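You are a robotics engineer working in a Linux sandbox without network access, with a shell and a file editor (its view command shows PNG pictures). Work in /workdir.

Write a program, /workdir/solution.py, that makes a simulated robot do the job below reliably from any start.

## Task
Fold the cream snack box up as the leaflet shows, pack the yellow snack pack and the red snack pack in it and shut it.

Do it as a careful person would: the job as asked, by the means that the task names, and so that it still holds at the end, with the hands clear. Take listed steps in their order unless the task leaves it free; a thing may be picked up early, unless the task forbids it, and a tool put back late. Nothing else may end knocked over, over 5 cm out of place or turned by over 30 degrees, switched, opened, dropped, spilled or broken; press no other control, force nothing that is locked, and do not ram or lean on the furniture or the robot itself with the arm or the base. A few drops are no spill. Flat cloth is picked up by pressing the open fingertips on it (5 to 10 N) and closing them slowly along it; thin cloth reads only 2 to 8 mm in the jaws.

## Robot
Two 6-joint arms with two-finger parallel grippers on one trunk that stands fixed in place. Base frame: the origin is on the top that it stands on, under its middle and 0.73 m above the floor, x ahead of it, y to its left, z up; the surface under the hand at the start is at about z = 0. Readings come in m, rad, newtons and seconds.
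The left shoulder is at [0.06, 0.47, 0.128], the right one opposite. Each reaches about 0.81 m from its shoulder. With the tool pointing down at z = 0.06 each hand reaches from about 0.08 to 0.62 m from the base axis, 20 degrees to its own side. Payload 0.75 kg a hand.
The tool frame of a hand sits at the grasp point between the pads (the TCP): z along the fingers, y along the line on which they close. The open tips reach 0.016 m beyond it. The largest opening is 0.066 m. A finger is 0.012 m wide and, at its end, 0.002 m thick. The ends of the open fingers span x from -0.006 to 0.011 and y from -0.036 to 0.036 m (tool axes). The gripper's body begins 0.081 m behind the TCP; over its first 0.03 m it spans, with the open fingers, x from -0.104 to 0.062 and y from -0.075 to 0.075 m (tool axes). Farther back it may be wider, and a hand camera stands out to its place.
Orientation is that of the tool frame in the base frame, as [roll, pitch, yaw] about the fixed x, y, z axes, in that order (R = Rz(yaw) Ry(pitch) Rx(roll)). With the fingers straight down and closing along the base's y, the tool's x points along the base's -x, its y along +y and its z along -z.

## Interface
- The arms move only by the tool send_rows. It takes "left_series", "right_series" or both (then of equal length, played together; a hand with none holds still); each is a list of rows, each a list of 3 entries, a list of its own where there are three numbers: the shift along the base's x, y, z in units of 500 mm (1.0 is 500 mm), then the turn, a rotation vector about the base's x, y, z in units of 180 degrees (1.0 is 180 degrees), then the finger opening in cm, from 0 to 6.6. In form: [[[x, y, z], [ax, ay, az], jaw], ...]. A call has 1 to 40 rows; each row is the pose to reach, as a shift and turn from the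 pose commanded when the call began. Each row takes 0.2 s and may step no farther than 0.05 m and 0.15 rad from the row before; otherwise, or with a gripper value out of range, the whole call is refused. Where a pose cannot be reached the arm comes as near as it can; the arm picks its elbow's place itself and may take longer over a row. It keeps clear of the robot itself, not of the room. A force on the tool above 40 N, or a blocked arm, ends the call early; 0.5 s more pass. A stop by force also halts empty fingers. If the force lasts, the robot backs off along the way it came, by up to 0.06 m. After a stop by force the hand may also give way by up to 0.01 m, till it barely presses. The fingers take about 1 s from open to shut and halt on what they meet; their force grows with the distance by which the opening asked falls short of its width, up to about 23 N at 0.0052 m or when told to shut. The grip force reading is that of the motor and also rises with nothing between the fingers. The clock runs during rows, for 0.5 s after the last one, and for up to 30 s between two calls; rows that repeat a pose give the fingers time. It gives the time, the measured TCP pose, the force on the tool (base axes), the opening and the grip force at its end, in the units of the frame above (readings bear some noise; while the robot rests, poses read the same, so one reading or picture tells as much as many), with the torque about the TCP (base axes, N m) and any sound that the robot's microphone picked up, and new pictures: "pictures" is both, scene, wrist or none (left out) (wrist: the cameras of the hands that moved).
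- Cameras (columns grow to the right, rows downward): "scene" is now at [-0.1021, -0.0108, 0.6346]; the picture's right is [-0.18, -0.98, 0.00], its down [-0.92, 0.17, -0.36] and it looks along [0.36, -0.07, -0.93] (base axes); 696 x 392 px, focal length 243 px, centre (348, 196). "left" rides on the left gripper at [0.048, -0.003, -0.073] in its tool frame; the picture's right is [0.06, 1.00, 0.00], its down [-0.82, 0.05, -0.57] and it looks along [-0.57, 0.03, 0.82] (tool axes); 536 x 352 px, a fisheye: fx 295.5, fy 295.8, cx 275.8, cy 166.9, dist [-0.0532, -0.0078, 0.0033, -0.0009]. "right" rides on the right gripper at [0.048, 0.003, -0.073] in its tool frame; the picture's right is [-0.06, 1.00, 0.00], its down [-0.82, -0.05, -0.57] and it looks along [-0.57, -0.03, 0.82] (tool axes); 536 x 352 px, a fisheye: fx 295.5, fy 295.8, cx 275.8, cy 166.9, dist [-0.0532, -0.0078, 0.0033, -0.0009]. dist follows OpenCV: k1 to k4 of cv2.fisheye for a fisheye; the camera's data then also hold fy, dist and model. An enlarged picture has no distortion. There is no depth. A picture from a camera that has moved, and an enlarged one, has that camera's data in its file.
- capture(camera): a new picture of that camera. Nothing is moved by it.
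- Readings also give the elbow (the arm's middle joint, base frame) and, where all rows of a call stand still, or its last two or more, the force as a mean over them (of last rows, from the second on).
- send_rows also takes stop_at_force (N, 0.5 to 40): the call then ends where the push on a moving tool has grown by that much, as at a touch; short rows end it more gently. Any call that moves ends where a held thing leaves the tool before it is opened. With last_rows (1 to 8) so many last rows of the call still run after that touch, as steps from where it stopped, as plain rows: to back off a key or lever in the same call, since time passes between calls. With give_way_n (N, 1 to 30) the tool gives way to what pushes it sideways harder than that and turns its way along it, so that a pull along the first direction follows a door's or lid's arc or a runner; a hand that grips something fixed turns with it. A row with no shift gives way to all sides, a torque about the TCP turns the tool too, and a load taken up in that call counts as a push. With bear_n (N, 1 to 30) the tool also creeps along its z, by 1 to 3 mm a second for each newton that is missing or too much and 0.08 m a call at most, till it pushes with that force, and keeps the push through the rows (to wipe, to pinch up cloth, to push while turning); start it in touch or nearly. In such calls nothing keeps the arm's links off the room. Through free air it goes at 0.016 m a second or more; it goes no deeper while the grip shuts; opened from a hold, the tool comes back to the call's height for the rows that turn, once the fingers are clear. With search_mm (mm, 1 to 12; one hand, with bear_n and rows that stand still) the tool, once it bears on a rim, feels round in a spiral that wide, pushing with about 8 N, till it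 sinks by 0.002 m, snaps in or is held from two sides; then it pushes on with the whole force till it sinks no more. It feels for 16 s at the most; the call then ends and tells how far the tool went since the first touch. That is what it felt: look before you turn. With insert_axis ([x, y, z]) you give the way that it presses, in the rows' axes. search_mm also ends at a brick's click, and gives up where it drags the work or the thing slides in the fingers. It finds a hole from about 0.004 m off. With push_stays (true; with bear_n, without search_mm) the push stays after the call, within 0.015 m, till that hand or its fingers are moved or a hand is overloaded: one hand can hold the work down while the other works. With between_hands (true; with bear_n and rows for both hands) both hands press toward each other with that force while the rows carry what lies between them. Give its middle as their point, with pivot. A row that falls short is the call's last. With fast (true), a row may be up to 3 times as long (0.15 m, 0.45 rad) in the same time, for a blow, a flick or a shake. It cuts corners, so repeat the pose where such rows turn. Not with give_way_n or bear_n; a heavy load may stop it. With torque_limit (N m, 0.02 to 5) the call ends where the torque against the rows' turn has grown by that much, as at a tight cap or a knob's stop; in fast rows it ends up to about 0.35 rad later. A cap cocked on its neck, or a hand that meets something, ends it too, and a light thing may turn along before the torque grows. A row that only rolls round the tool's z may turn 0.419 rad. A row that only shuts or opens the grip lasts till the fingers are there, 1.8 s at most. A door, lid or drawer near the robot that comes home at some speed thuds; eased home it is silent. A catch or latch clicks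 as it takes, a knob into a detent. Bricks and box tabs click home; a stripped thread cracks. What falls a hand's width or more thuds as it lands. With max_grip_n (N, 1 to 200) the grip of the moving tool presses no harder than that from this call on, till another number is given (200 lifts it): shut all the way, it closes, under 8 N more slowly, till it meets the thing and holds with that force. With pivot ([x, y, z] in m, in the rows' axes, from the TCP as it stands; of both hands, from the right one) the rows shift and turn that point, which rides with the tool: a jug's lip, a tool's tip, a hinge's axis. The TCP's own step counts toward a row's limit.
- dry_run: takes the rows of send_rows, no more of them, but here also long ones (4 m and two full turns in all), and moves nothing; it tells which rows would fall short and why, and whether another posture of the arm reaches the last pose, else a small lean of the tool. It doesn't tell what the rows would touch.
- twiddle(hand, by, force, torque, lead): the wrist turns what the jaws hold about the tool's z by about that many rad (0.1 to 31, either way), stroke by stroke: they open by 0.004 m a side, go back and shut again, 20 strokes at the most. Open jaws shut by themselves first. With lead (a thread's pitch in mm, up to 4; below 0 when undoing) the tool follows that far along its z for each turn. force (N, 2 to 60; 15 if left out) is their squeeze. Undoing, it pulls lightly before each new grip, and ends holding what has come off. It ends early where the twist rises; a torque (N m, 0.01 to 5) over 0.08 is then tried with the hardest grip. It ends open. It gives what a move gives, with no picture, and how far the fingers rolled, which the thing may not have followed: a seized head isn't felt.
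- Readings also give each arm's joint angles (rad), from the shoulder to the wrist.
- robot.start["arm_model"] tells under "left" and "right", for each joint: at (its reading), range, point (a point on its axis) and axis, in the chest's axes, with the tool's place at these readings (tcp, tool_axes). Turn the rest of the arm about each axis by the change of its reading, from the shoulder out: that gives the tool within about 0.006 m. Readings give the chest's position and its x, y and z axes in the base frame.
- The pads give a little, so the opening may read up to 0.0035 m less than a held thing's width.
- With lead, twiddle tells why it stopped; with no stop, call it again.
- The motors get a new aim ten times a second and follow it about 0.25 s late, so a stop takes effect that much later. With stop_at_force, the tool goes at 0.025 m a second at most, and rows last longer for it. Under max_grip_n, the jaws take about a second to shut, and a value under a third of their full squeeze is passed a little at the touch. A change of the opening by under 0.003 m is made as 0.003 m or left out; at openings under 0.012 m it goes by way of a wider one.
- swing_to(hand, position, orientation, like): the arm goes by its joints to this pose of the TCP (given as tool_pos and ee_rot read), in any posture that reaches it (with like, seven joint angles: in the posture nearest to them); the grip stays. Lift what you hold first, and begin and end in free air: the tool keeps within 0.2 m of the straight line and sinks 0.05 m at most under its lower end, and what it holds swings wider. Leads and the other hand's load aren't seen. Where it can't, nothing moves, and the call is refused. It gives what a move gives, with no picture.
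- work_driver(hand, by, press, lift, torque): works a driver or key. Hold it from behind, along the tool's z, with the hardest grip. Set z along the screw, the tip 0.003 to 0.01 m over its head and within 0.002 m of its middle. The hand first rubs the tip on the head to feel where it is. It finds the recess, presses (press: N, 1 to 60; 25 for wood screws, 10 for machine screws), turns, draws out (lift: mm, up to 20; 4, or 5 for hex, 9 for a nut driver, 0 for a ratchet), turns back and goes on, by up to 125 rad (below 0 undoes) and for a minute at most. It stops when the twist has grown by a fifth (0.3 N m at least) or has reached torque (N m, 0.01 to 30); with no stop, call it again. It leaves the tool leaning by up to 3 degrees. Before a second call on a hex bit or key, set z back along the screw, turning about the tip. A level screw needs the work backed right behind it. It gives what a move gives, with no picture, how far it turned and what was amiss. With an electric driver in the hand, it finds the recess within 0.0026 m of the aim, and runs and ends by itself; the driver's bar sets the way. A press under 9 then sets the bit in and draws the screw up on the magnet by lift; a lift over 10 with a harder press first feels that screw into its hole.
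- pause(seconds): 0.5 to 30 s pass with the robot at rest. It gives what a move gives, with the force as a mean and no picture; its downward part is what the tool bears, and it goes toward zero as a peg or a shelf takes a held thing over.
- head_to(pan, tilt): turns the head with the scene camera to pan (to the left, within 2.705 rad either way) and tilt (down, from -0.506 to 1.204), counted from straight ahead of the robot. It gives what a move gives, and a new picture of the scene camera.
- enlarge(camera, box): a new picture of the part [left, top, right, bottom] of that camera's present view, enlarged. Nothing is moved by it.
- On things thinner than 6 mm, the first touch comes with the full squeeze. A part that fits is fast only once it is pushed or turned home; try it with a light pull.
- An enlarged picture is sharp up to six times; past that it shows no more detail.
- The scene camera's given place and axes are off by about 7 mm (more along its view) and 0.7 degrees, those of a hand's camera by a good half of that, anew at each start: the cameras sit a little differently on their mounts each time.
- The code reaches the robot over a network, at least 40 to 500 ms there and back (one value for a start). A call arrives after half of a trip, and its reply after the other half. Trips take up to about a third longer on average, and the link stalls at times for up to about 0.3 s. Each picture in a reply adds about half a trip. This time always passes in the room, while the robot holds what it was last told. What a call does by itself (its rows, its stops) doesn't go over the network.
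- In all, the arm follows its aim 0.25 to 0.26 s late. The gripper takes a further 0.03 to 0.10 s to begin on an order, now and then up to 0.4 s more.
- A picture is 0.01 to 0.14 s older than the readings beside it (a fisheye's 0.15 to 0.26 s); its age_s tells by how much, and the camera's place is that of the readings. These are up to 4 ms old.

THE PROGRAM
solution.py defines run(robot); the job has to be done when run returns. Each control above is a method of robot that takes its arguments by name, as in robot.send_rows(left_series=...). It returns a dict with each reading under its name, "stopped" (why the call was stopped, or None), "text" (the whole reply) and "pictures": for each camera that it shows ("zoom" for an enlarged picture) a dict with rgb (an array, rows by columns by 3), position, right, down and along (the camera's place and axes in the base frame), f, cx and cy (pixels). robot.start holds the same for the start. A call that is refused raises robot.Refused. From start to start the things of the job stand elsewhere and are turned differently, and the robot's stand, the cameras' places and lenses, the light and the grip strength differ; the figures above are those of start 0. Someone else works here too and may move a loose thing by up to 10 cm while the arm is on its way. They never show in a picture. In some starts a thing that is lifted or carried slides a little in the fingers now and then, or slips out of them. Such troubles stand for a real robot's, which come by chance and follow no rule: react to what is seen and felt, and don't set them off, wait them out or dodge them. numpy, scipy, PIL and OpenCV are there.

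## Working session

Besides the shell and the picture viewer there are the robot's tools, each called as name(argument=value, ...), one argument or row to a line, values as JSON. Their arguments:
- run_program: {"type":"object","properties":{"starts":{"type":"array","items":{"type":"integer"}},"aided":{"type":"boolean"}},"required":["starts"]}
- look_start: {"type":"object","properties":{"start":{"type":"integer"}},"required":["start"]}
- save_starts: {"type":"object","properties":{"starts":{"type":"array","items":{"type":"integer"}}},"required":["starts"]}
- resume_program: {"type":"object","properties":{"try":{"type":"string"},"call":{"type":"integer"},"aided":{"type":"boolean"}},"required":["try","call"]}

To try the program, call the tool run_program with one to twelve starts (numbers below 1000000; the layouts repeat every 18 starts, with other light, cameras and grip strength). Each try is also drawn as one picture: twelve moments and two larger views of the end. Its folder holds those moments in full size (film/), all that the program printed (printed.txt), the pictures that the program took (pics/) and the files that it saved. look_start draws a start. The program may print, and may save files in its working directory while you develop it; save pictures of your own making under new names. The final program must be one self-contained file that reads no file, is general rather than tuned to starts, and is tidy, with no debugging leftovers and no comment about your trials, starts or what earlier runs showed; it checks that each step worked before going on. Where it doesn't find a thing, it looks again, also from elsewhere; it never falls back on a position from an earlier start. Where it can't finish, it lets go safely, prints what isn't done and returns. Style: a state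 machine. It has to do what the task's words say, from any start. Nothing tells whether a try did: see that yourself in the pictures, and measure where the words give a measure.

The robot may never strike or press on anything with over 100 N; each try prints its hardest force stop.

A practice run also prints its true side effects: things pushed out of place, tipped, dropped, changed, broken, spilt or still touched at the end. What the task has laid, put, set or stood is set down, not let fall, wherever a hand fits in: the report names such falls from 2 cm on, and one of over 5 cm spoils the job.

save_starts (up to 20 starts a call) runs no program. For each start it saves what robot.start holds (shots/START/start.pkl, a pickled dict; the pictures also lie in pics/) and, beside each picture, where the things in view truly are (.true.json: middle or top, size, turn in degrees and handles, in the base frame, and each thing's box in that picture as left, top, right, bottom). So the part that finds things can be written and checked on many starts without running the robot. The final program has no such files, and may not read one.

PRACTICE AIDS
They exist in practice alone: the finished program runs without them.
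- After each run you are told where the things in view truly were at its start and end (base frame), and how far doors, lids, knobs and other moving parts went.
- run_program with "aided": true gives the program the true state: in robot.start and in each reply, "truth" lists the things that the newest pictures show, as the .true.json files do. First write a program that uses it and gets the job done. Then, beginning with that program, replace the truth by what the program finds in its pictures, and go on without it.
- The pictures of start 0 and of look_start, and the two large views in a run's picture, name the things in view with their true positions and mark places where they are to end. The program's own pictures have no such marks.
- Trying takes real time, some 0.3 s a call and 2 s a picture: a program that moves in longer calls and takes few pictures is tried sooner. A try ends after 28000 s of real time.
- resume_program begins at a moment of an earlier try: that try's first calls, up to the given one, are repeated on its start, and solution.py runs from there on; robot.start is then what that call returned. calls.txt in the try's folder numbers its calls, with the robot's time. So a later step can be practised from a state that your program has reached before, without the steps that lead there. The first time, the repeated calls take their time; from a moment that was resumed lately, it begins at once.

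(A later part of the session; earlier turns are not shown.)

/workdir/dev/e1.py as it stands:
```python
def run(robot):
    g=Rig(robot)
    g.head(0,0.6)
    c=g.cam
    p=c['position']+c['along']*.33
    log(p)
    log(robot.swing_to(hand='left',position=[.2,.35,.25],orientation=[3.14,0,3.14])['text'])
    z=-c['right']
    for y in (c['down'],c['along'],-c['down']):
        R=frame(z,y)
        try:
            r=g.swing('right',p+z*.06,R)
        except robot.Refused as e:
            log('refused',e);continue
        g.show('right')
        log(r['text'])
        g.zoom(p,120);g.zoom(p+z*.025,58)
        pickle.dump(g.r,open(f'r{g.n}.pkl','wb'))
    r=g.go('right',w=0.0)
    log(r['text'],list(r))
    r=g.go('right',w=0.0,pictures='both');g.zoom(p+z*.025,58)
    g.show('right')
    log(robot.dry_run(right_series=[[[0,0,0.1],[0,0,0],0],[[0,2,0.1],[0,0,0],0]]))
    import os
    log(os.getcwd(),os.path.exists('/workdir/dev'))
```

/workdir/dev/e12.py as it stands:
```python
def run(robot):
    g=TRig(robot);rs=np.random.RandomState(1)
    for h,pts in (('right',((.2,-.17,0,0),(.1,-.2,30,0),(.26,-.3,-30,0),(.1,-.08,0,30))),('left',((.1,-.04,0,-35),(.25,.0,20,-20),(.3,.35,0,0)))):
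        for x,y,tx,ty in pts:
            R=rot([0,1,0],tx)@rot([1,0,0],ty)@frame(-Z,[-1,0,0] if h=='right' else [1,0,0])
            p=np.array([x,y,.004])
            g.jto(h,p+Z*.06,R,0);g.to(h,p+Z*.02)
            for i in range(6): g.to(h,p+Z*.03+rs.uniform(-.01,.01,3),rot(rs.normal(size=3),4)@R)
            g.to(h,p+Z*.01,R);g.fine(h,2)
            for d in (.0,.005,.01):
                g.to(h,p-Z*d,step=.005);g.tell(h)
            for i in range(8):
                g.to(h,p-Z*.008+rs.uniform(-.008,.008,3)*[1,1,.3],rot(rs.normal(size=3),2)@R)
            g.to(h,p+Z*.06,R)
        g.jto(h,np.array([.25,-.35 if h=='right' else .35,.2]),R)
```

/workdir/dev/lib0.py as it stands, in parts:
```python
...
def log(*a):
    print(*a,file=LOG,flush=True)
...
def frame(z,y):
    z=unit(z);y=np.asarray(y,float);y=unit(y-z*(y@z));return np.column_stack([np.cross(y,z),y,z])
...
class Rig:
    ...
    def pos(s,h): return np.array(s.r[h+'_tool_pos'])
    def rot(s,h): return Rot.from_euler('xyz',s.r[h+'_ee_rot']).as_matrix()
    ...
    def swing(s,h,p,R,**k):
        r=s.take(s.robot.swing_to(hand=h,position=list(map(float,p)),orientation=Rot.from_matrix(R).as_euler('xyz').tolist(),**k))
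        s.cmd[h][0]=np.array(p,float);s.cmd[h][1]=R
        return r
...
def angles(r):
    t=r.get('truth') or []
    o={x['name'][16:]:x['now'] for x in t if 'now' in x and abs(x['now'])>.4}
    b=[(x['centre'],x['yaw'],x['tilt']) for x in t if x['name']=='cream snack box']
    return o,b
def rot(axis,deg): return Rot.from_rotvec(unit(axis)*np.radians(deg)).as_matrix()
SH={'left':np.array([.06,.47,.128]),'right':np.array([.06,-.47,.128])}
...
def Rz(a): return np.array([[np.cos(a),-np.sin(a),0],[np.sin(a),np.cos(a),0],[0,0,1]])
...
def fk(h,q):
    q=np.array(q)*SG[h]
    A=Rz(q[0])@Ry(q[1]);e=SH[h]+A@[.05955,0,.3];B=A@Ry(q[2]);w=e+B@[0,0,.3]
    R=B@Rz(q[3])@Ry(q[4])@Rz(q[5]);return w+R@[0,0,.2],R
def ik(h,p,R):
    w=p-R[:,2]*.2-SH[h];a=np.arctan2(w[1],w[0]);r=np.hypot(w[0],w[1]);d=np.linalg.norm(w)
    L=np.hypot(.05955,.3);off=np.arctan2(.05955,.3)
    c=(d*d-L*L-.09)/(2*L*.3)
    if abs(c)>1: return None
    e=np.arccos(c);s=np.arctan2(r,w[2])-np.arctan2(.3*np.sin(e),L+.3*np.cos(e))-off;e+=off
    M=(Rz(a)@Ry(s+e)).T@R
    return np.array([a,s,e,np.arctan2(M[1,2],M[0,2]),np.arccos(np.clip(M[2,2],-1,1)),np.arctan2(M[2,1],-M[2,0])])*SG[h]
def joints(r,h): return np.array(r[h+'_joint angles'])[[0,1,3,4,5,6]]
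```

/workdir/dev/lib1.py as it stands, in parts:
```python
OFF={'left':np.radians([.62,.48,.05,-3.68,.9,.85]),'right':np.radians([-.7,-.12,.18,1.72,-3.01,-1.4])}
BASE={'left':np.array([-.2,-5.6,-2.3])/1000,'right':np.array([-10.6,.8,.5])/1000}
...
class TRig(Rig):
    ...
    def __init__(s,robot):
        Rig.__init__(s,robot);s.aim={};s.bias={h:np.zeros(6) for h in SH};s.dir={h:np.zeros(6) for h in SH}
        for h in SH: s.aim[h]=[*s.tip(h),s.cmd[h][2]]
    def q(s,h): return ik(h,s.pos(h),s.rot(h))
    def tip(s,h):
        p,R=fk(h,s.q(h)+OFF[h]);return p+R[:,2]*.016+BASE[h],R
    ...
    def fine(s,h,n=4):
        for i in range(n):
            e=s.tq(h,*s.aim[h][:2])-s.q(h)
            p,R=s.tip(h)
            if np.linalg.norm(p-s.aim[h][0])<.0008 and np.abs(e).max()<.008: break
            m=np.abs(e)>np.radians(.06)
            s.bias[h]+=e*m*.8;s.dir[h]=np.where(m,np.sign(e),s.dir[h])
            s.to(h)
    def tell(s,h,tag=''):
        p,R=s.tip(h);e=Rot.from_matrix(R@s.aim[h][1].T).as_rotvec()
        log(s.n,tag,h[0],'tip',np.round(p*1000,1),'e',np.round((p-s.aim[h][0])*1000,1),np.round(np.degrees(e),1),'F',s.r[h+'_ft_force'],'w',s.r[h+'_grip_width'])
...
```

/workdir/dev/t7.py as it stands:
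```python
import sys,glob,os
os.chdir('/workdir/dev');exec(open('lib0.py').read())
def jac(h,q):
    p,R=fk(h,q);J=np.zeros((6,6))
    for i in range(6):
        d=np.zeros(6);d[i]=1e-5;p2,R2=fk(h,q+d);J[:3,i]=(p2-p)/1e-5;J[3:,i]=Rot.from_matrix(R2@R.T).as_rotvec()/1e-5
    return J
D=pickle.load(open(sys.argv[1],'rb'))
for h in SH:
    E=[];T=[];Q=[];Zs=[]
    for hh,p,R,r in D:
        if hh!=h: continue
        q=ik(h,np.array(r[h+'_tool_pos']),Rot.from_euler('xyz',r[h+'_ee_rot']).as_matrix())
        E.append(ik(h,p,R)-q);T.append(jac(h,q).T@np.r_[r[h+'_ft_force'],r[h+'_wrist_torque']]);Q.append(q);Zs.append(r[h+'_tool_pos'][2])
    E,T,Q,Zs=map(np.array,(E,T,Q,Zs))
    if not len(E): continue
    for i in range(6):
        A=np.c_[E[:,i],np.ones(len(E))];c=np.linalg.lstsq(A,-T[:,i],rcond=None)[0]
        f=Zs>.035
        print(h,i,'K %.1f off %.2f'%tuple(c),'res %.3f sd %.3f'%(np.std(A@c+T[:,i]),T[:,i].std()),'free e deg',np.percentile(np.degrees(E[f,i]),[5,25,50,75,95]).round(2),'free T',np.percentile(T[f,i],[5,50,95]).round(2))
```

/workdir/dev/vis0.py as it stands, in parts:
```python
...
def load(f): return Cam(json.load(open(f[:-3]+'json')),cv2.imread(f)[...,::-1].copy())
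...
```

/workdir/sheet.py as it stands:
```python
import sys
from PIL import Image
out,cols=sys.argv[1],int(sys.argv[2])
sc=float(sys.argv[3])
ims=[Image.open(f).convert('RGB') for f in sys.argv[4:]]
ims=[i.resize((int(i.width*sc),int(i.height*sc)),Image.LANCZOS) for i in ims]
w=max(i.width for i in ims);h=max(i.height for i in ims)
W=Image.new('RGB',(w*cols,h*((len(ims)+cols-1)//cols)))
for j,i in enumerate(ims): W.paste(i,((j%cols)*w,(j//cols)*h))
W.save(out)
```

```bash
cd /workdir && cat >> dev/t7.py <<'EOF'
if len(sys.argv)>2:
    for hh,p,R,r in D[int(sys.argv[2]):int(sys.argv[3])]:
        h=hh;q=ik(h,np.array(r[h+'_tool_pos']),Rot.from_euler('xyz',r[h+'_ee_rot']).as_matrix())
        print(h[0],np.degrees(ik(h,p,R)-q).round(2),(jac(h,q).T@np.r_[r[h+'_ft_force'],r[h+'_wrist_torque']]).round(2),np.degrees(q-joints(r,h)).round(1),np.degrees(q).round(0))
EOF
python3 dev/t7.py /workdir/runs/021_start6/rec.pkl 0 45 | tail -45
```

```text
r [ 0.9  -0.52  0.55 -1.23 -1.06  0.63] [-0.04 -0.17 -0.97 -0.02 -0.52 -0.01] [ 0.   0.   0.  -0.  -0.1  0.1] [ 63.   3. 116.  -1.  65. -26.]
r [ 0.89  0.68  0.61 -1.33 -1.56  1.12] [-0.07 -0.04 -0.19 -0.07 -0.04 -0.02] [-0.1 -0.  -0.1  0.1 -0.   0. ] [ 63.   7. 119.  -1.  58. -27.]
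r [ 0.88  0.78 -0.54 -1.55 -0.8   1.96] [-0.09  0.29  0.9  -0.08  0.41 -0.05] [-0.1 -0.1  0.1  0.1 -0.  -0. ] [ 65.   8. 118.  -3.  59. -21.]
r [ 0.38 -0.58 -0.26 -1.   -1.    0.99] [0.13 0.45 0.47 0.03 0.06 0.01] [-0.1 -0.  -0.  -0.   0.  -0. ] [ 64.   8. 116.  -2.  65. -25.]
r [ 1.01  0.66  0.65 -1.31 -1.41  1.04] [ 0.   -0.4  -0.94 -0.01 -0.38  0.04] [ 0.  -0.  -0.   0.1  0.1  0.1] [ 66.   8. 116.  -1.  63. -25.]
r [ 0.53 -0.25  0.32 -1.49 -1.01  1.94] [-0.14 -0.13 -0.82 -0.11 -0.43 -0.03] [-0.1 -0.1 -0.  -0.  -0.   0. ] [ 62.   6. 117.  -2.  62. -23.]
r [ 1.02 -0.32  0.66 -1.62 -1.55  1.7 ] [ 0.03 -0.2  -0.91 -0.03 -0.47 -0.01] [-0.  -0.1 -0.1 -0.   0.1  0. ] [ 62.   4. 120.  -1.  56. -25.]
r [ 0.45 -0.47  0.73 -1.26 -1.4   1.18] [ 0.07 -0.05 -0.71  0.03 -0.41  0.01] [-0.  -0.1  0.1 -0.  -0.1  0. ] [ 61.   3. 122.   1.  55. -31.]
r [ 0.91  0.85 -0.56 -1.43 -1.13  1.79] [ 0.05  0.19  0.85 -0.02  0.46 -0.05] [ 0.  -0.  -0.  -0.   0.1  0. ] [ 63.   8. 121.  -0.  56. -27.]
r [ 1.15  0.56 -0.37 -1.71 -1.45  2.21] [-0.08  0.32  1.03 -0.07  0.54 -0.04] [ 0.  -0.  -0.  -0.1  0.1  0.1] [ 64.   8. 120.  -1.  55. -26.]
r [ 1.19 -0.18  0.21 -1.73 -1.2   2.24] [-0.07  0.12 -0.44 -0.07 -0.35 -0.03] [-0.  -0.1  0.1  0.  -0.   0. ] [ 64.   8. 120.  -2.  54. -25.]
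r [ 1.08  0.89  0.13 -1.65 -1.17  1.99] [-0.03 -0.56 -0.14 -0.    0.15  0.01] [ 0.1 -0.   0.   0.   0.   0.1] [ 64.   9. 121.  -2.  52. -25.]
r [ 1.14  1.02  0.4  -1.74 -1.79  2.16] [-0.19 -1.64 -0.44 -0.14  0.55 -0.02] [ 0.  -0.1  0.   0.1 -0.  -0. ] [ 64.  10. 121.  -2.  52. -25.]
r [ 1.09  1.68  0.7  -1.64 -2.52  1.93] [-0.4  -5.44 -1.49 -0.27  1.75 -0.03] [-0.  -0.1  0.   0.   0.1  0. ] [ 64.  10. 121.  -2.  52. -25.]
r [ 0.98  1.71  0.39 -1.28 -0.53  1.71] [-0.69 -4.09 -3.56 -0.47 -0.46 -0.01] [-0.  -0.1  0.1  0.  -0.  -0. ] [ 64.  10. 121.  -2.  52. -25.]
r [ 1.95  1.65  0.03 -0.73 -1.49  1.31] [-1.58 -4.39 -1.4  -0.78  1.15  0.1 ] [ 0.  -0.1 -0.  -0.  -0.   0.1] [ 64.  10. 120.  -2.  53. -25.]
r [ 1.76  0.44  0.76 -1.63 -1.29  1.74] [-0.84 -1.93 -2.18 -0.44 -0.46  0.02] [-0.1 -0.1 -0.   0.1 -0.  -0.1] [ 64.   9. 122.  -2.  51. -26.]
r [ 0.49  1.51 -0.23 -1.11 -2.26  1.52] [-0.09 -3.71 -0.16 -0.09  1.75 -0.01] [-0.  -0.1 -0.1  0.1  0.1 -0. ] [ 64.  10. 121.   0.  51. -26.]
r [ 0.98  0.16  0.95 -2.1  -1.68  1.82] [ 0.24 -1.5  -2.04  0.16 -0.67  0.04] [-0.  -0.   0.   0.1  0.  -0.1] [ 64.   8. 123.  -1.  49. -26.]
r [ 0.43  1.66 -0.21 -1.54 -1.96  1.83] [ 0.04 -3.4   0.27  0.02  1.76  0.04] [ 0.  -0.  -0.1  0.1  0.1 -0.1] [ 63.  10. 121.   1.  52. -27.]
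r [ 1.53  1.48 -0.39 -1.7  -1.47  2.19] [-0.83 -2.11  0.39 -0.41  1.18  0.  ] [-0.1 -0.  -0.   0.   0.1  0. ] [ 64.  11. 118.  -2.  55. -24.]
r [-0.12  0.65  1.03 -1.37 -1.57  0.98] [ 0.55 -2.14 -2.53  0.28 -0.64  0.04] [ 0.1 -0.   0.  -0.   0.   0.1] [ 64.   9. 122.  -1.  50. -28.]
r [ 0.94 -0.52 -0.03 -1.46 -1.34  1.77] [-0.35  0.23  0.17 -0.15 -0.04 -0.02] [-0.1 -0.   0.1  0.  -0.  -0. ] [ 64.   3. 116.  -2.  64. -25.]
r [ 0.52 -0.19  0.42 -0.53 -0.99 -0.04] [-0.17 -0.09 -0.77  0.12 -0.52  0.02] [-0.1 -0.1 -0.   0.  -0.1  0. ] [ 60.   2. 124.  24.  75. -40.]
r [ 0.57  0.87  0.12 -0.52 -1.6   0.1 ] [ 0.04 -0.13 -0.06  0.1   0.1   0.03] [-0.1  0.1 -0.  -0.  -0.  -0. ] [ 60.   7. 127.  26.  69. -44.]
r [ 1.03 -0.1   0.26 -0.43 -1.64 -0.01] [-0.32  0.08 -0.68 -0.01 -0.5   0.02] [ 0.   0.1 -0.  -0.1  0.   0.2] [ 61.   5. 128.  27.  68. -47.]
r [ 0.54  0.02 -0.39 -0.74 -1.63  0.82] [ 0.24  0.48  0.58  0.02 -0.01 -0.01] [-0.  -0.1 -0.1  0.   0.1  0.1] [ 60.   3. 127.  22.  72. -38.]
r [ 0.6   0.85 -0.74 -0.3  -1.44  0.38] [ 0.34  0.1   0.96 -0.06  0.6   0.  ] [-0.1  0.  -0.   0.1  0.  -0.1] [ 57.   9. 126.  28.  70. -50.]
r [ 1.04 -0.23  0.35 -0.85 -1.73  0.9 ] [-0.15 -0.09 -0.56  0.08 -0.26 -0.01] [-0.  -0.1  0.   0.1 -0.1  0.2] [ 61.   6. 128.  26.  69. -48.]
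r [ 0.96 -0.19 -0.76 -1.06 -1.53  1.1 ] [-0.14  0.42  0.15 -0.22 -0.15 -0.03] [ 0.1 -0.  -0.   0.   0.   0. ] [ 62.   5. 127.  24.  66. -42.]
r [ 0.83  0.92 -0.88 -0.61 -0.78  0.04] [ 0.14  0.18  0.96 -0.13  0.45  0.03] [-0.1  0.  -0.1 -0.   0.  -0.1] [ 63.   6. 127.  25.  68. -44.]
r [ 0.57  0.93  0.27 -0.61 -1.75  0.39] [-0.17  0.11  0.23 -0.16  0.11  0.02] [ 0.  -0.1 -0.  -0.  -0.   0.1] [ 60.   8. 127.  26.  67. -45.]
r [ 0.62  0.94  0.2  -0.45 -1.52  0.06] [ 0.19 -0.35 -0.56  0.33 -0.03  0.06] [-0.  -0.  -0.   0.   0.2  0. ] [ 60.   9. 127.  27.  66. -46.]
r [ 0.96  0.86  0.11 -0.5  -1.3   0.19] [-0.03 -0.15 -0.05 -0.1   0.01 -0.03] [-0.1 -0.1 -0.   0.   0.  -0. ] [ 60.   9. 127.  27.  67. -47.]
r [ 0.84  0.81  0.14 -0.66 -1.47  0.36] [-0.06 -0.26 -0.38  0.1  -0.03  0.05] [ 0.  -0.1 -0.   0.  -0.   0.1] [ 61.  10. 128.  28.  65. -48.]
r [ 1.02  1.43  0.33 -0.65 -2.3   0.23] [-0.61 -3.2  -0.75  0.05  1.7   0.04] [-0.1 -0.   0.   0.   0.1  0.1] [ 60.  10. 128.  28.  65. -48.]
r [ 1.25  2.17  0.41 -0.71 -3.14  0.23] [-1.08 -5.66 -1.45  0.09  3.1   0.05] [ 0.  -0.1  0.  -0.   0.   0. ] [ 60.  11. 128.  28.  65. -49.]
r [ 0.66  1.74 -0.67 -1.21 -3.11  0.42] [ 0.48 -4.21  1.22  0.48  3.77  0.06] [-0.  -0.  -0.1 -0.1  0.1  0.1] [ 61.  12. 126.  26.  66. -47.]
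r [ 1.29  0.57  1.19 -0.61 -2.08  0.17] [-0.82 -2.45 -2.67  0.42 -0.09  0.05] [ 0.  -0.1 -0.1 -0.   0.   0.1] [ 61.   8. 130.  29.  62. -49.]
r [ 1.02  2.24 -0.46 -0.25 -3.06  0.5 ] [-0.67 -5.53  0.15 -0.19  3.87  0.01] [-0.1 -0.1 -0.  -0.   0.1 -0.1] [ 60.  10. 129.  30.  64. -49.]
r [ 0.46  0.71 -0.34 -1.33 -2.76  0.94] [ 0.69 -2.23  0.88  0.38  2.27  0.03] [-0.1 -0.  -0.1 -0.1  0.1 -0. ] [ 60.  10. 129.  30.  64. -49.]
r [ 0.93  1.8  -0.39 -1.85 -2.74 -0.24] [ 0.06 -4.61 -0.2   0.79  3.14  0.18] [-0.   0.  -0.1  0.1  0.   0.1] [ 60.  12. 127.  28.  66. -50.]
r [ 0.61  1.79 -0.43 -1.68 -3.1   1.13] [ 0.62 -4.98  1.    0.53  4.14 -0.07] [ 0.  -0.  -0.1  0.  -0.   0.1] [ 61.  12. 126.  28.  67. -46.]
r [-0.33  0.4   1.   -1.79 -2.48  0.41] [ 1.03 -3.2  -2.07  1.5   1.23 -0.01] [ 0. -0. -0. -0.  0.  0.] [ 60.  10. 128.  29.  64. -47.]
r [-0.    0.59  0.1  -0.97 -2.59 -0.21] [ 0.56 -2.35 -0.34  0.74  1.67  0.11] [-0.  -0.1  0.1 -0.  -0.1  0. ] [ 60.  10. 129.  29.  63. -50.]
```

```bash
cd /workdir
python3 - <<'EOF'
s=open('/workdir/dev/lib1.py').read()
s=s.replace("        for h in SH: s.aim[h]=[*s.tip(h),s.cmd[h][2]]","""        for h in SH:
            s.swing(h,s.pos(h)+[0,0,.01],s.rot(h));p,R=fk(h,ik(h,*s.cmd[h][:2])+OFF[h]);s.aim[h]=[p+R[:,2]*.016+BASE[h],R,s.cmd[h][2]]""")
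open('/workdir/dev/lib1.py','w').write(s)
s=open('/workdir/dev/e12.py').read()
s=s.replace("(.26,-.3,-30,0),(.1,-.08,0,30)","(.2,-.25,-30,0),(.13,-.12,0,20)").replace("((.1,-.04,0,-35),(.25,.0,20,-20),(.3,.35,0,0))","((.18,-.06,0,-35),(.25,.0,20,-20),(.32,.2,0,0))").replace("g.fine(h,2)","g.tell(h)")
open('/workdir/dev/e12.py','w').write(s)
EOF
cat dev/lib0.py dev/lib1.py dev/e12.py > solution.py
```

```text
(no output)
```

run_program(
  starts=[6],
  aided=true,
)

```text
start 6: the program ran to its end; ended at 148 s after 151 calls; force stops 1, the hardest at 41 N; side effects: none; picture: runs/022_start6/film.png
truly, at the start (base frame, m): cream snack box middle [0.135, -0.14, 0.002], turned -180.0 degrees; yellow snack pack middle [0.164, 0.227, 0.02], turned -94.0 degrees; cream snack box inside top [0.135, -0.142, 0.003], turned -180.0 degrees; red snack pack middle [0.16, 0.133, 0.02], turned -90.0 degrees; box leaflet middle [0.461, -0.215, 0.133], turned -86.0 degrees; cream snack box left side middle [0.255, -0.139, 0.002], turned to 0.0 degrees (shut 90.0, open 0.0); cream snack box left back ear middle [0.255, -0.251, 0.002], turned to 0.0 degrees (shut 90.0, open 0.0); cream snack box left front ear middle [0.254, -0.027, 0.002], turned to -0.0 degrees (shut 90.0, open 0.0); small board middle [0.162, 0.18, 0.005], turned -92.0 degrees; cream snack box back wall middle [0.135, -0.252, 0.002], turned to -0.0 degrees (shut 90.0, open 0.0); cream snack box front wall middle [0.135, -0.028, 0.002], turned to -0.0 degrees (shut 90.0, open 0.0); cream snack box inner wall middle [0.134, 0.03, 0.002], turned to -0.0 degrees (shut 90.0, open 0.0); cream snack box left lid wing middle [0.245, -0.362, 0.002], turned to 0.0 degrees (shut 90.0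, open 0.0); cream snack box wall top middle [0.135, 0.001, 0.002], turned to -0.0 degrees (shut 90.0, open 0.0); cream snack box lid middle [0.136, -0.359, 0.002], turned to 0.0 degrees (shut 90.0, open 0.0); cream snack box right side middle [0.015, -0.14, 0.002], turned to 0.0 degrees (shut 90.0, open 0.0)
truly, at the end (base frame, m): cream snack box middle [0.144, -0.127, 0.002], turned -179.0 degrees; yellow snack pack middle [0.164, 0.227, 0.02], turned -94.0 degrees; cream snack box inside top [0.144, -0.129, 0.003], turned -179.0 degrees; red snack pack middle [0.16, 0.133, 0.02], turned -90.0 degrees; cream snack box left lid wing middle [0.258, -0.347, 0.002], turned to 0.1 degrees (shut 90.0, open 0.0); cream snack box lid middle [0.148, -0.346, 0.002], turned to -0.0 degrees (shut 90.0, open 0.0); cream snack box left back ear middle [0.266, -0.236, 0.002], turned to 0.3 degrees (shut 90.0, open 0.0); cream snack box lid flap middle [0.15, -0.449, 0.002], turned to 0.0 degrees (shut 90.0, open 0.0); cream snack box back wall middle [0.146, -0.239, 0.002], turned to 0.0 degrees (shut 90.0, open 0.0); box leaflet middle [0.461, -0.215, 0.133], turned -86.0 degrees; small board middle [0.162, 0.18, 0.005], turned -92.0 degrees; cream snack box right lid wing middle [0.039, -0.351, 0.002], turned to 0.1 degrees (shut 90.0, open 0.0); cream snack box left side middle [0.264, -0.125, 0.002], turned to 0.0 degrees (shut 90.0, open 0.0); cream snack box right back ear middle [0.027, -0.241, 0.002], turned to 0.2 degrees (shut 90.0, open 0.0); cream snack box right side middle [0.025, -0.129, 0.002], turned to 0.1 degrees (shut 90.0, open 0.0); cream snack box inner wall middle [0.141, 0.043, 0.002], turned to 0.0 degrees (shut 90.0, open 0.0)
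truly, parts that move: cream snack box left side turns from 90 (shut) to 0 (open) degrees: 0 at the start, 0 to 0.2 on the way, 0 at the end; cream snack box left back ear turns from 90 (shut) to 0 (open) degrees: 0 at the start, 0 to 0.3 on the way, 0.3 at the end; cream snack box left front ear turns from 90 (shut) to 0 (open) degrees: -0 at the start, -0.2 to -0 on the way, -0 at the end; cream snack box back wall turns from 90 (shut) to 0 (open) degrees: -0 at the start, -0.1 to 0.3 on the way, 0 at the end; cream snack box front wall turns from 90 (shut) to 0 (open) degrees: -0 at the start, -0 to 0.2 on the way, 0 at the end; cream snack box inner wall turns from 90 (shut) to 0 (open) degrees: -0 at the start, -0 to -0 on the way, 0 at the end; cream snack box left lid wing turns from 90 (shut) to 0 (open) degrees: 0 at the start, 0 to 0.1 on the way, 0.1 at the end; cream snack box wall top turns from 90 (shut) to 0 (open) degrees: -0 at the start, -0 to -0 on the way, 0 at the end
```

```bash
cd /workdir && python3 dev/t7.py /workdir/runs/022_start6/rec.pkl 0 22 | cut -c1-130; cat runs/022*/log.txt | cut -c1-150
```

```text
left 0 K 42.0 off -0.09 res 0.383 sd 0.502 free e deg [-0.23 -0.07  0.23  0.44  0.55] free T [-0.45 -0.04  0.38]
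left 1 K 158.4 off 2.32 res 1.708 sd 2.964 free e deg [-1.61 -1.26 -0.76  0.1   0.32] free T [-0.5   0.13  0.93]
left 2 K 117.8 off 2.23 res 1.150 sd 1.815 free e deg [-1.7  -1.37 -0.59 -0.25  0.02] free T [-0.9  -0.35  1.06]
left 3 K 17.2 off -0.03 res 0.376 sd 0.417 free e deg [-1.01 -0.42 -0.24 -0.05  0.1 ] free T [-0.25 -0.    0.16]
left 4 K 60.9 off 0.14 res 0.734 sd 0.921 free e deg [-0.63 -0.4  -0.29  0.07  0.51] free T [-0.58 -0.04  0.61]
left 5 K 1.9 off -0.02 res 0.034 sd 0.040 free e deg [-0.31 -0.05  0.33  0.63  1.22] free T [-0.04  0.    0.05]
right 0 K 38.5 off 0.06 res 0.318 sd 0.446 free e deg [-0.55 -0.25  0.12  0.31  0.45] free T [-0.31  0.01  0.32]
right 1 K 110.4 off 0.96 res 1.650 sd 2.355 free e deg [-1.43 -0.56 -0.28  0.39  0.82] free T [-0.37  0.07  0.49]
right 2 K 94.1 off 0.57 res 0.713 sd 1.217 free e deg [-0.97 -0.58 -0.08  0.38  0.64] free T [-0.92 -0.17  0.94]
right 3 K 9.7 off -0.02 res 0.296 sd 0.308 free e deg [-0.35  0.02  0.25  0.38  1.15] free T [-0.13 -0.02  0.15]
right 4 K 85.2 off 0.16 res 0.704 sd 1.067 free e deg [-0.58 -0.41 -0.17  0.04  0.31] free T [-0.51 -0.1   0.47]
right 5 K 1.4 off 0.01 res 0.037 sd 0.041 free e deg [-1.27 -0.68 -0.19  0.11  0.77] free T [-0.06  0.    0.03]
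r [ 0.34 -1.42  0.15  0.02 -0.3  -0.39] [-0.07 -0.22 -0.89 -0.09 -0.46 -0.01] [ 0.  -0.1  0.   0.  -0.   0.1] [ 64.   4. 116.  -2.
r [ 0.05 -0.28  0.06  0.11 -0.23 -0.31] [-0.17 -0.3  -0.24 -0.08  0.03  0.01] [-0.  -0.1  0.   0.1 -0.   0.1] [ 64.   8. 120.  -2.
r [ 0.06 -0.3  -0.87 -0.07  0.18  0.37] [-0.1   0.22  1.04 -0.03  0.52 -0.02] [-0.  -0.   0.   0.1  0.  -0. ] [ 66.   9. 118.  -4.
r [-0.12 -1.34 -1.07  0.04  0.49 -0.03] [0.1  0.47 0.52 0.12 0.06 0.04] [ 0.  -0.1  0.1 -0.  -0.1 -0. ] [ 64.   9. 117.  -3.  63. 
r [ 0.42 -0.31  0.17 -0.14 -0.11 -0.02] [ 0.08 -0.69 -0.71 -0.   -0.08  0.  ] [ 0.   0.1 -0.1  0.1  0.  -0.1] [ 66.   9. 117.  -3.
r [-0.38 -1.39 -0.08  0.22 -0.05  0.31] [ 0.01 -0.31 -0.95 -0.02 -0.42 -0.  ] [ 0.  -0.1 -0.  -0.1 -0.   0.1] [ 63.   8. 117.  -4.
r [ 0.14 -1.46  0.32  0.38 -0.57 -0.67] [-0.01 -0.02 -0.64 -0.   -0.39  0.03] [ 0.1 -0.  -0.1 -0.   0.1  0.1] [ 63.   5. 120.  -3.
r [-0.36 -1.59  0.28  0.54 -0.17 -0.59] [ 0.12 -0.14 -0.94  0.08 -0.45  0.02] [-0.  -0.1 -0.  -0.1  0.  -0. ] [ 62.   4. 123.  -1.
r [ 0.07 -0.22 -1.    0.21  0.14 -0.03] [-0.18  0.26  0.92 -0.11  0.42 -0.02] [-0.  -0.  -0.   0.1  0.1  0.1] [ 64.   9. 121.  -2.
r [ 0.05  0.3  -0.1   0.2  -0.27 -0.07] [ 0.11 -3.57 -1.87  0.01  0.51 -0.  ] [-0.  -0.1 -0.   0.1 -0.   0.1] [ 64.   9. 122.  -2.
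r [ 0.06  0.95  0.21  0.2  -1.23 -0.06] [ 0.04 -6.77 -2.2  -0.05  1.91 -0.02] [-0.  -0.1 -0.   0.1 -0.  -0. ] [ 64.   9. 122.  -2.
r [-0.01  1.62  0.46  0.34 -2.1  -0.21] [ -0.31 -10.51  -2.85  -0.26   3.36  -0.02] [ 0.  -0.1  0.  -0.1  0.   0.1] [ 64.   9. 122
r [ 0.9   1.62 -0.19  1.   -0.83 -0.58] [-1.25 -5.4  -0.52 -0.57  2.2   0.1 ] [-0.  -0.1  0.   0.  -0.  -0. ] [ 64.  10. 120.  -2.
r [ 0.8   0.18  0.79  0.16 -0.76 -0.49] [-0.77 -3.51 -1.99 -0.32  0.47  0.12] [-0.   0.  -0.   0.1 -0.1  0. ] [ 65.   9. 122.  -2.
r [-0.28  1.38 -0.31  0.54 -1.09 -0.31] [ 0.28 -4.83 -0.4   0.04  2.14 -0.01] [-0.  -0.1  0.1 -0.1  0.1  0.1] [ 64.  10. 121.  -0.
r [ 0.22 -0.02  0.93 -0.37  0.02 -0.13] [ 0.01 -1.6  -2.61 -0.03 -0.82  0.01] [-0.  -0.1  0.   0.1  0.1  0. ] [ 64.   8. 124.  -2.
r [-0.42  1.55 -0.36  0.43 -0.73 -0.4 ] [-0.09 -5.09 -0.18 -0.17  2.32 -0.06] [-0.   0.1 -0.  -0.   0.1  0.1] [ 63.  10. 121.   0.
r [ 0.68  1.18 -0.26  0.42 -0.62 -0.28] [-1.02 -4.43 -0.27 -0.47  1.91  0.03] [-0.  -0.   0.1 -0.1 -0.   0. ] [ 64.  12. 118.  -3.
r [-0.74  0.34  1.22  0.12 -0.49 -0.67] [ 0.54 -3.09 -3.02  0.29 -0.55  0.05] [ 0.  -0.1  0.1 -0.1  0.   0.1] [ 64.   9. 122.  -1.
r [ 0.2  -0.45 -0.94 -0.07  0.16  0.37] [-0.17  0.38  0.05 -0.11 -0.2  -0.03] [-0.  -0.1 -0.   0.   0.1  0.1] [ 64.   3. 117.  -2.
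r [-0.52 -0.39  0.62  0.46 -0.13 -1.  ] [-0.43  0.08 -0.75 -0.15 -0.63  0.01] [-0.1 -0.  -0.  -0.   0.   0.1] [ 60.   2. 123.  25.
r [-0.44  1.13  0.35  0.45 -0.41 -1.1 ] [ 0.   -0.18 -0.41  0.13 -0.1   0.01] [ 0.1 -0.1  0.  -0.1  0.   0.1] [ 60.   6. 127.  26.
11  r tip [ 197.  -175.4    7.9] e [-3.  -5.4 -6.1] [-1.3  0.3  0.1] F [-0.5, -2.4, -0.2] w 0.0
12  r tip [ 198.1 -172.8    2.2] e [-1.9 -2.8 -1.8] [-0.6  0.   0.1] F [-1.0, -1.2, 11.8] w 0.0
13  r tip [ 198.2 -172.8    2.2] e [-1.8 -2.8  3.2] [-0.6  0.   0.1] F [-3.2, -6.1, 24.1] w 0.0
14  r tip [ 198.2 -172.7    2.1] e [-1.8 -2.7  8.1] [-0.6 -0.1  0.1] F [-4.7, -11.5, 38.1] w 0.0
!! stopped in row 1 (right hand): the force on the tool passed its limit at 41 N (the readings are from after the stop); the commanded pose is now the
32  r tip [ 100.8 -200.    15.7] e [0.8 0.  1.7] [ 0.1 -0.4 -0.4] F [0.0, 1.0, 1.2] w 0.0
33  r tip [ 101.  -199.5    6. ] e [1.  0.5 2. ] [-0.  -0.4 -0.6] F [-0.3, 0.1, 0.3] w 0.0
34  r tip [ 101.4 -200.1    2.9] e [ 1.4 -0.1  3.9] [ 0.1 -0.2 -0.6] F [0.7, -2.3, 11.1] w 0.0
35  r tip [ 101.7 -200.2    2.5] e [ 1.7 -0.2  8.5] [ 0.2 -0.  -0.6] F [1.6, -6.0, 20.9] w 0.0
53  r tip [ 200.5 -250.3   16.4] e [ 0.5 -0.3  2.4] [ 0.1 -0.2  0.2] F [0.4, 0.1, 0.7] w 0.0
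54  r tip [ 199.8 -249.9    6. ] e [-0.2  0.1  2. ] [-0.1 -0.3  0.2] F [1.6, 0.2, 1.2] w 0.0
55  r tip [ 200.2 -249.5    3.4] e [0.2 0.5 4.4] [ 0.  -0.5  0.3] F [-2.6, -1.5, 10.5] w 0.0
56  r tip [ 201.7 -247.8    3. ] e [1.7 2.2 9. ] [ 0.2 -1.3  0.4] F [-8.0, -6.8, 24.9] w 0.0
74  r tip [ 130.7 -122.5   11.9] e [ 0.7 -2.5 -2.1] [-0.6 -0.3  0.1] F [-1.0, -1.7, -0.1] w 0.0
75  r tip [ 130.3 -120.6    5. ] e [ 0.3 -0.6  1. ] [-0.2 -0.1 -0.3] F [0.2, -0.2, 4.2] w 0.0
76  r tip [ 131.2 -117.6    4.7] e [1.2 2.4 5.7] [ 0.5 -0.2 -0.3] F [-1.6, -3.8, 14.3] w 0.0
77  r tip [ 132.4 -115.2    4.8] e [ 2.4  4.8 10.8] [ 1.3 -0.5 -0.5] F [-1.1, -7.4, 22.5] w 0.0
96  l tip [180.9 -54.1   6. ] e [ 0.9  5.9 -8. ] [ 1.   0.1 -0.3] F [-0.1, -0.4, 1.1] w 0.0
97  l tip [180.7 -58.1   5.4] e [0.7 1.9 1.4] [-0.4  0.4 -0.1] F [-0.9, 3.1, 9.4] w 0.0
98  l tip [181.  -59.6   5.5] e [1.  0.4 6.5] [-0.9  0.2  0.1] F [-2.3, 5.1, 16.1] w 0.0
99  l tip [181.6 -61.5   5.4] e [ 1.6 -1.5 11.4] [-1.3  0.1  0.4] F [-1.0, 5.6, 16.6] w 0.0
117  l tip [251.4   5.2   7.1] e [ 1.4  5.2 -6.9] [1.1 0.4 0.2] F [0.7, 0.5, 0.7] w 0.0
118  l tip [249.7   4.3   2.4] e [-0.3  4.3 -1.6] [0.3 0.8 0.2] F [-0.6, 3.8, 8.4] w 0.0
119  l tip [250.3   3.    2.2] e [0.3 3.  3.2] [-0.   1.   0.3] F [-0.7, 6.2, 13.4] w 0.0
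120  l tip [250.4   1.6   2.2] e [0.4 1.6 8.2] [-0.6  0.9  0.3] F [-1.9, 7.4, 18.0] w 0.0
138  l tip [317.  204.3  10.3] e [-3.   4.3 -3.7] [ 0.5  1.  -0.2] F [1.1, -0.5, 1.1] w 0.0
139  l tip [317.  204.1   0.3] e [-3.   4.1 -3.7] [ 0.5  0.9 -0.2] F [0.1, -0.8, 1.4] w 0.0
140  l tip [317.1 204.1  -3.7] e [-2.9  4.1 -2.7] [ 0.5  0.9 -0.1] F [0.8, 0.6, 7.1] w 0.0
141  l tip [317.1 204.   -3.9] e [-2.9  4.   2.1] [ 0.5  0.9 -0.2] F [-2.9, 3.6, 15.8] w 0.0
```

```bash
cd /workdir && cat > dev/t8.py <<'EOF'
import sys,glob,os
os.chdir('/workdir/dev');exec(open('lib0.py').read())
def jac(h,q):
    p,R=fk(h,q);J=np.zeros((6,6))
    for i in range(6):
        d=np.zeros(6);d[i]=1e-5;p2,R2=fk(h,q+d);J[:3,i]=(p2-p)/1e-5;J[3:,i]=Rot.from_matrix(R2@R.T).as_rotvec()/1e-5
    return J
rows={h:[] for h in SH};seg=0
for f in sys.argv[1:]:
    last=None
    for h,p,R,r in pickle.load(open(f,'rb')):
        q=ik(h,np.array(r[h+'_tool_pos']),Rot.from_euler('xyz',r[h+'_ee_rot']).as_matrix())
        if last is None or last[0]!=h or np.abs(q-last[1]).max()>.25: seg+=1
        else:
            F=np.array(r[h+'_ft_force'])
            rows[h].append((seg,ik(h,p,R)-q,jac(h,q).T@np.r_[F,r[h+'_wrist_torque']],q-last[1],np.linalg.norm(F)))
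        last=h,q
for h in SH:
    S,E,T,M,F=map(np.array,zip(*rows[h]))
    for i in range(6):
        m=np.abs(M[:,i])>np.radians(.4)
        A=np.c_[-T[m,i],np.sign(M[m,i]),S[m,None]==np.unique(S)[None]]
        w=np.ones(m.sum())
        for k in range(10):
            c=np.linalg.lstsq(A*w[:,None],E[m,i]*w,rcond=None)[0];e=np.degrees(A@c-E[m,i]);w=1/np.sqrt(1+(e/.15)**2)
        print(h,i,m.sum(),'K %.0f fr %.2f'%(1/c[0],np.degrees(c[1])),'res %.2f'%np.median(abs(e)),np.degrees(c[2:]).round(2))
EOF
python3 dev/t8.py /workdir/runs/02[12]_start6/rec.pkl
```

```text
left 0 61 K 138 fr 0.30 res 0.15 [ 0.    0.43  0.87  1.09 -0.   -0.05  0.12  0.    0.11  0.13  0.15  0.31]
left 1 77 K 276 fr 0.47 res 0.13 [ 0.61  0.28  0.77  0.13  0.   -1.5  -1.69 -0.34 -0.44 -0.3  -0.55 -0.38]
left 2 82 K 265 fr 0.40 res 0.12 [-0.94 -0.77 -1.04  0.   -0.74 -1.3  -1.37 -0.96 -0.86 -0.94 -0.94 -0.74]
left 3 83 K 88 fr 0.18 res 0.13 [-4.39 -2.24 -5.42 -8.86  0.66  0.56  1.24 -0.59 -0.98 -1.29 -0.28 -0.29]
left 4 97 K 125 fr 0.32 res 0.10 [-0.61 -0.81 -0.53 -1.21  0.47  0.42  1.63 -0.35 -0.14  0.04 -0.07 -0.26]
left 5 86 K 24 fr 0.31 res 0.13 [ 4.68  2.5   5.84  9.36 -0.54  0.11 -0.71  0.66  0.71  1.34  0.31  0.37]
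right 0 96 K 95 fr 0.22 res 0.10 [ 0.71  0.72  1.33  1.09 -0.05 -0.17 -0.22  0.   -0.13  0.1  -0.12 -0.03 -0.1 ]
right 1 115 K 249 fr 0.47 res 0.12 [ 0.25  0.37  1.61  1.71 -0.65 -0.74  0.   -0.28 -0.53  0.25  0.27 -0.2   0.19]
right 2 112 K 197 fr 0.32 res 0.10 [ 0.04 -0.12  0.5   0.27 -0.06 -0.2   0.   -0.78 -0.18 -0.06 -0.1   0.02 -0.36]
right 3 130 K 71 fr 0.31 res 0.18 [-1.5  -0.81 -4.58 -4.53  0.73  0.96 -0.49 -0.73  0.19  0.12  0.08  0.76  1.02]
right 4 135 K 120 fr 0.29 res 0.13 [-1.25 -1.47 -0.39 -0.41  0.1   0.51  0.16  0.21  0.03 -0.17 -0.25 -0.14  0.2 ]
right 5 132 K 37 fr 0.39 res 0.16 [ 1.53  0.58  5.9   5.87 -0.55 -1.09  0.06  0.82 -0.11 -0.56  0.41 -0.66 -0.95]
```

```bash
cd /workdir
python3 - <<'EOF'
s=open('/workdir/sheet.py').read()
s=s.replace("w=max(","import os\nif os.environ.get('ROT'): ims=[i.rotate(int(os.environ['ROT']),expand=True) for i in ims]\nw=max(")
open('/workdir/sheet.py','w').write(s)
EOF
cat > dev/lib2.py <<'EOF'
OFF={'left':np.radians([.62,.48,.05,-3.68,.9,.85]),'right':np.radians([-.7,-.12,.18,1.72,-3.01,-1.4])}
BASE={'left':np.array([-.2,-5.6,-2.3])/1000,'right':np.array([-10.6,.8,.5])/1000}
FR=np.radians([.25,.47,.36,.22,.3,.35]);KJ=np.array([110,265,227,75,120,30.])
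Z=np.array([0,0,1.]);MM=.001
def jac(h,q):
    p,R=fk(h,q);p=p+R[:,2]*.016;J=np.zeros((6,6))
    for i in range(6):
        d=np.zeros(6);d[i]=1e-5;p2,R2=fk(h,q+d);J[:3,i]=(p2+R2[:,2]*.016-p)/1e-5;M=(R2@R.T)/1e-5;J[3:,i]=M[2,1],M[0,2],M[1,0]
    return J
class Arm:
    def __init__(s,g,h):
        s.g=g;s.h=h;s.off=OFF[h];s.base=BASE[h];s.w=g.r[h+'_grip_width'];s.resync()
    def read(s):
        r=s.g.r;return np.array(r[s.h+'_tool_pos']),Rot.from_euler('xyz',r[s.h+'_ee_rot']).as_matrix()
    def q(s): return ik(s.h,*s.read())
    def true(s,q):
        p,R=fk(s.h,q+s.off);return p+R[:,2]*.016+s.base,R
    def tip(s): return s.true(s.q())
    def tq(s,p,R):
        q=ik(s.h,p-R[:,2]*.016-s.base,R);assert q is not None,(s.h,p);return q-s.off
    def width(s): return s.g.r[s.h+'_grip_width']
    def force(s): return np.array(s.g.r[s.h+'_ft_force'])
    def resync(s):
        s.sent=s.read();s.p,s.R=s.tip();s.W=np.zeros(6);s.bias=np.zeros(6);s.way=np.zeros(6)
    def plan(s,ways,step,turn):
        out=[];q0=s.tq(s.p,s.R)
        for way in ways:
            p,R,w,W=[a if b is None else b for a,b in zip((s.p,s.R,s.w,s.W),tuple(way)+(None,)*3)]
            p=np.array(p,float);W=np.r_[W,0,0,0][:6];rv=Rot.from_matrix(R@s.R.T).as_rotvec()
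            n=max(1,int(np.ceil(max(np.linalg.norm(p-s.p)/step,np.linalg.norm(rv)/turn,np.linalg.norm(W-s.W)/10)-1e-6)))
            for t in np.arange(1,n+1)/n:
                q=s.tq(s.p+(p-s.p)*t,Rot.from_rotvec(rv*t).as_matrix()@s.R)
                s.way=np.clip(s.way+(q-q0)/np.radians(.1),-1,1);q0=q
                out.append(fk(s.h,q+s.bias+FR*s.way+jac(s.h,q).T@(s.W+(W-s.W)*t)/KJ)+(s.w+(w-s.w)*t if w>0 else 0,))
            s.p,s.R,s.w,s.W=p,R,w,W
        return out
    def move(s,ways,**k): return s.g.move({s:ways},**k)
    def to(s,p=None,R=None,w=None,W=None,**k): return s.move([(p,R,w,W)],**k)
    def by(s,d,**k): return s.to(s.p+d,**k)
    def jto(s,p,R,w=None):
        a,b=s.tq(s.p,s.R),s.tq(p,R);n=int(np.abs(a-b).max()/.07)+1
        r=s.move([s.true(a+(b-a)*(i+1)/n)+(w,np.zeros(6)) for i in range(n)],step=.04,turn=.13)
        if not r['stopped']: s.bias+=(b-s.q())*(np.abs(a-b)>.02)
        return r
    def fine(s,n=3,tol=.0008):
        for i in range(n):
            e=s.tq(s.p,s.R)-s.q()
            if np.linalg.norm(s.tip()[0]-s.p)<tol and np.abs(e).max()<.008: break
            m=np.abs(e)>np.radians(.06)
            s.bias+=e*m*.8;s.way=np.where(m,np.sign(e),s.way);s.to()
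    def tell(s,tag=''):
        p,R=s.tip();e=Rot.from_matrix(R@s.R.T).as_rotvec();r=s.g.r
        log(s.g.n,tag,s.h[0],'tip',np.round(p*1000,1),'e',np.round((p-s.p)*1000,1),np.round(np.degrees(e),1),'F',r[s.h+'_ft_force'],'w %.1f'%(s.width()*1000),'G',r[s.h+'_gripper_force'])
class G:
    def __init__(s,robot):
        s.robot=robot;s.r=robot.start;s.n=0;s.left=Arm(s,'left');s.right=Arm(s,'right');s.ang={}
    def take(s,r):
        s.n+=1
        if 'left_tool_pos' in r: s.r=r
        return r
    def move(s,ways,step=.02,turn=.1,**k):
        rows={a:a.plan(w,step,turn) for a,w in ways.items()};n=max(map(len,rows.values()))
        for a in rows: rows[a]+=[rows[a][-1]]*(n-len(rows[a]))
        out={a:[] for a in rows};last={a:a.sent for a in rows}
        for i in range(n):
            d={a:(rows[a][i][0]-last[a][0],Rot.from_matrix(rows[a][i][1]@last[a][1].T).as_rotvec()) for a in rows}
            m=int(max(max(np.linalg.norm(x)/.048,np.linalg.norm(y)/.145) for x,y in d.values()))+1
            for a in rows:
                out[a]+=[(last[a][0]+d[a][0]*j/m,Rot.from_rotvec(d[a][1]*j/m).as_matrix()@last[a][1],rows[a][i][2]) for j in range(1,m+1)];last[a]=rows[a][i]
        for i in range(0,max(map(len,out.values())),40):
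            args={a.h+'_series':[[((p-a.sent[0])/.5).tolist(),(Rot.from_matrix(R@a.sent[1].T).as_rotvec()/np.pi).tolist(),float(np.clip(w*100,0,6.6))] for p,R,w in o[i:i+40]] for a,o in out.items()}
            r=s.take(s.robot.send_rows(**args,**k))
            for a,o in out.items(): a.sent=o[i:i+40][-1][:2]
            if r['stopped'] or 'out of reach' in r['text']:
                log('!!',r['stopped'],[l for l in r['text'].split('\n') if 'out of reach' in l])
                for a in out: a.resync()
                break
        if 'click' in r['text'] or 'heard' in r['text']: log('SOUND',[l for l in r['text'].split('\n') if 'click' in l or 'heard' in l])
        return r
    def head(s,pan,tilt):
        r=s.take(s.robot.head_to(pan=pan,tilt=tilt));s.cam=r['pictures']['scene'];return r
    def wait(s,t): return s.take(s.robot.pause(seconds=t))
    def see(s,cam='scene',box=None):
        r=s.take(s.robot.enlarge(camera=cam,box=box) if box else s.robot.capture(camera=cam))
        for x in r['truth']:
            if x['name']=='cream snack box': s.bc=np.array(x['centre'])*[1,1,0];s.bR=Rz(np.radians(x['yaw']))
            if 'now' in x: s.ang[x['name'][16:]]=x['now']
        log('      ',*angles(r));return r
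    def B(s,x,y,z=0): return s.bc+s.bR@np.array([x,y,z])/1000
def wrench(F,arm): return np.r_[F,np.cross(arm,F)]
class Hinge:
    """n: outward direction of the flat flap; H: point on the crease (on the table)"""
    def __init__(s,a,H,n):
        s.H=H;s.n=n;s.ax=np.cross(n,Z)
        s.R0=max((frame(-Z,y) for y in (n,-n)),key=lambda R:R[:,0]@(SH[a.h]-H))
    def R(s,t): return rot(s.ax,t)@s.R0
    def u(s,t): return rot(s.ax,t)@s.n
    def P(s,x,z=0): return s.H+s.n*x+Z*z
    def inner(s,I,t,w,cw,F):
        d=s.u(t)*(w+.0005)/2;return I+d,s.R(t),cw,wrench(-Z*F,-d)
    def outer(s,O,t,w,cw,F):
        d=-s.u(t)*(w-.0015)/2;return O+d,s.R(t),cw,wrench(-Z*F,-d)
def lever(g,a,k,t0,t1,F,grip,L,see,dt=3):
    """roll about the inner tip with the jaws squeezing"""
    p,R=a.tip();w=a.width();I=p-k.u(t0)*(w+.0005)/2;I[2]=.0027
    E=lambda al:k.P(0,.0015)+k.u(al)*L
    for tt in np.array_split(np.arange(t0+dt,t1+.1,dt),max(1,int((t1-t0)/11))):
        r=a.move([k.inner(I,t,w,0,F) for t in tt],max_grip_n=grip)
        dw=w-a.width();w=a.width();a.tell('roll %d'%tt[-1]);see()
        if r['stopped'] or dw>.012: return False
    return True
def release(a,k,t):
    w=a.width();p=a.tip()[0];w2=min(.066,w+.02)
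    a.to(p+k.u(t)*(w2-w)/2,w=w2,W=np.zeros(3));a.by(-a.R[:,2]*.03+Z*.02,w=.066)
EOF
cat > dev/e13.py <<'EOF'
def run(robot):
    g=G(robot);a=g.right;b=g.left
    g.head(0,1.2);g.see()
    b.jto(np.array([.235,.08,.12]),frame([0,-1,-.9],[1,0,0]));b.by([0,-.02,-.06])
    see=lambda:g.see('left',[166,94,386,246])
    name='left side';L=.051
    for i in range(7):
        al=g.ang[name];k=Hinge(a,g.B(-94,20),g.bR@[-1,0,0]);log('--',al)
        if al<50:
            w=min(.066,L*np.cos(np.radians(al))+.019)
            ex=L*np.cos(np.radians(al))+.0015*np.sin(np.radians(al))
            p,R,_,_=k.outer(k.P(ex+.004,.005),-6 if al<20 else 0,w,w,0)
            a.jto(p+Z*.06,R,w);a.to(p+Z*(al>=20)*.003);a.fine(2)
            if al<20:
                a.move([k.outer(k.P(ex+.004,-.0003),-6,w,w,6),k.outer(k.P(ex-.01,-.0003),-6,w,w,6)],step=.004);a.tell('push')
                O=a.tip()[0]+k.u(-6)*(w-.0015)/2;I=(O-k.n*(w+.002))*[1,1,0]+Z*.0027;t0=-2.6
            else: I=k.P(ex+.004-w,.0027);t0=0
            a.move([k.inner(I,t0,w,w,26)],turn=.02);a.tell('land')
            a.to(w=0,max_grip_n=13);a.tell('shut');see()
            ok=lever(g,a,k,t0,46,26,13,L,see)
            release(a,k,46);see()
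        else:
            w=.045;I=k.P(-.006,.0027)
            p,R,_,_=k.inner(I+Z*.005,0,w,w,0)
            a.jto(p+Z*.06,R,w);a.to(p);a.fine(2)
            a.move([k.inner(I,0,w,w,15)]);a.tell('land');see()
            a.move([k.inner(I,0,v,v,15) for v in np.arange(w,.008,-.004)],max_grip_n=200);a.to(w=0);a.tell('shut');see()
            t1=min(50,al-60+15)+5
            ok=lever(g,a,k,0,t1,15,200,L,see)
            release(a,k,t1);see()
    g.wait(30);see()
EOF
cat dev/lib0.py dev/lib2.py dev/e13.py > solution.py
```

```text
(no output)
```

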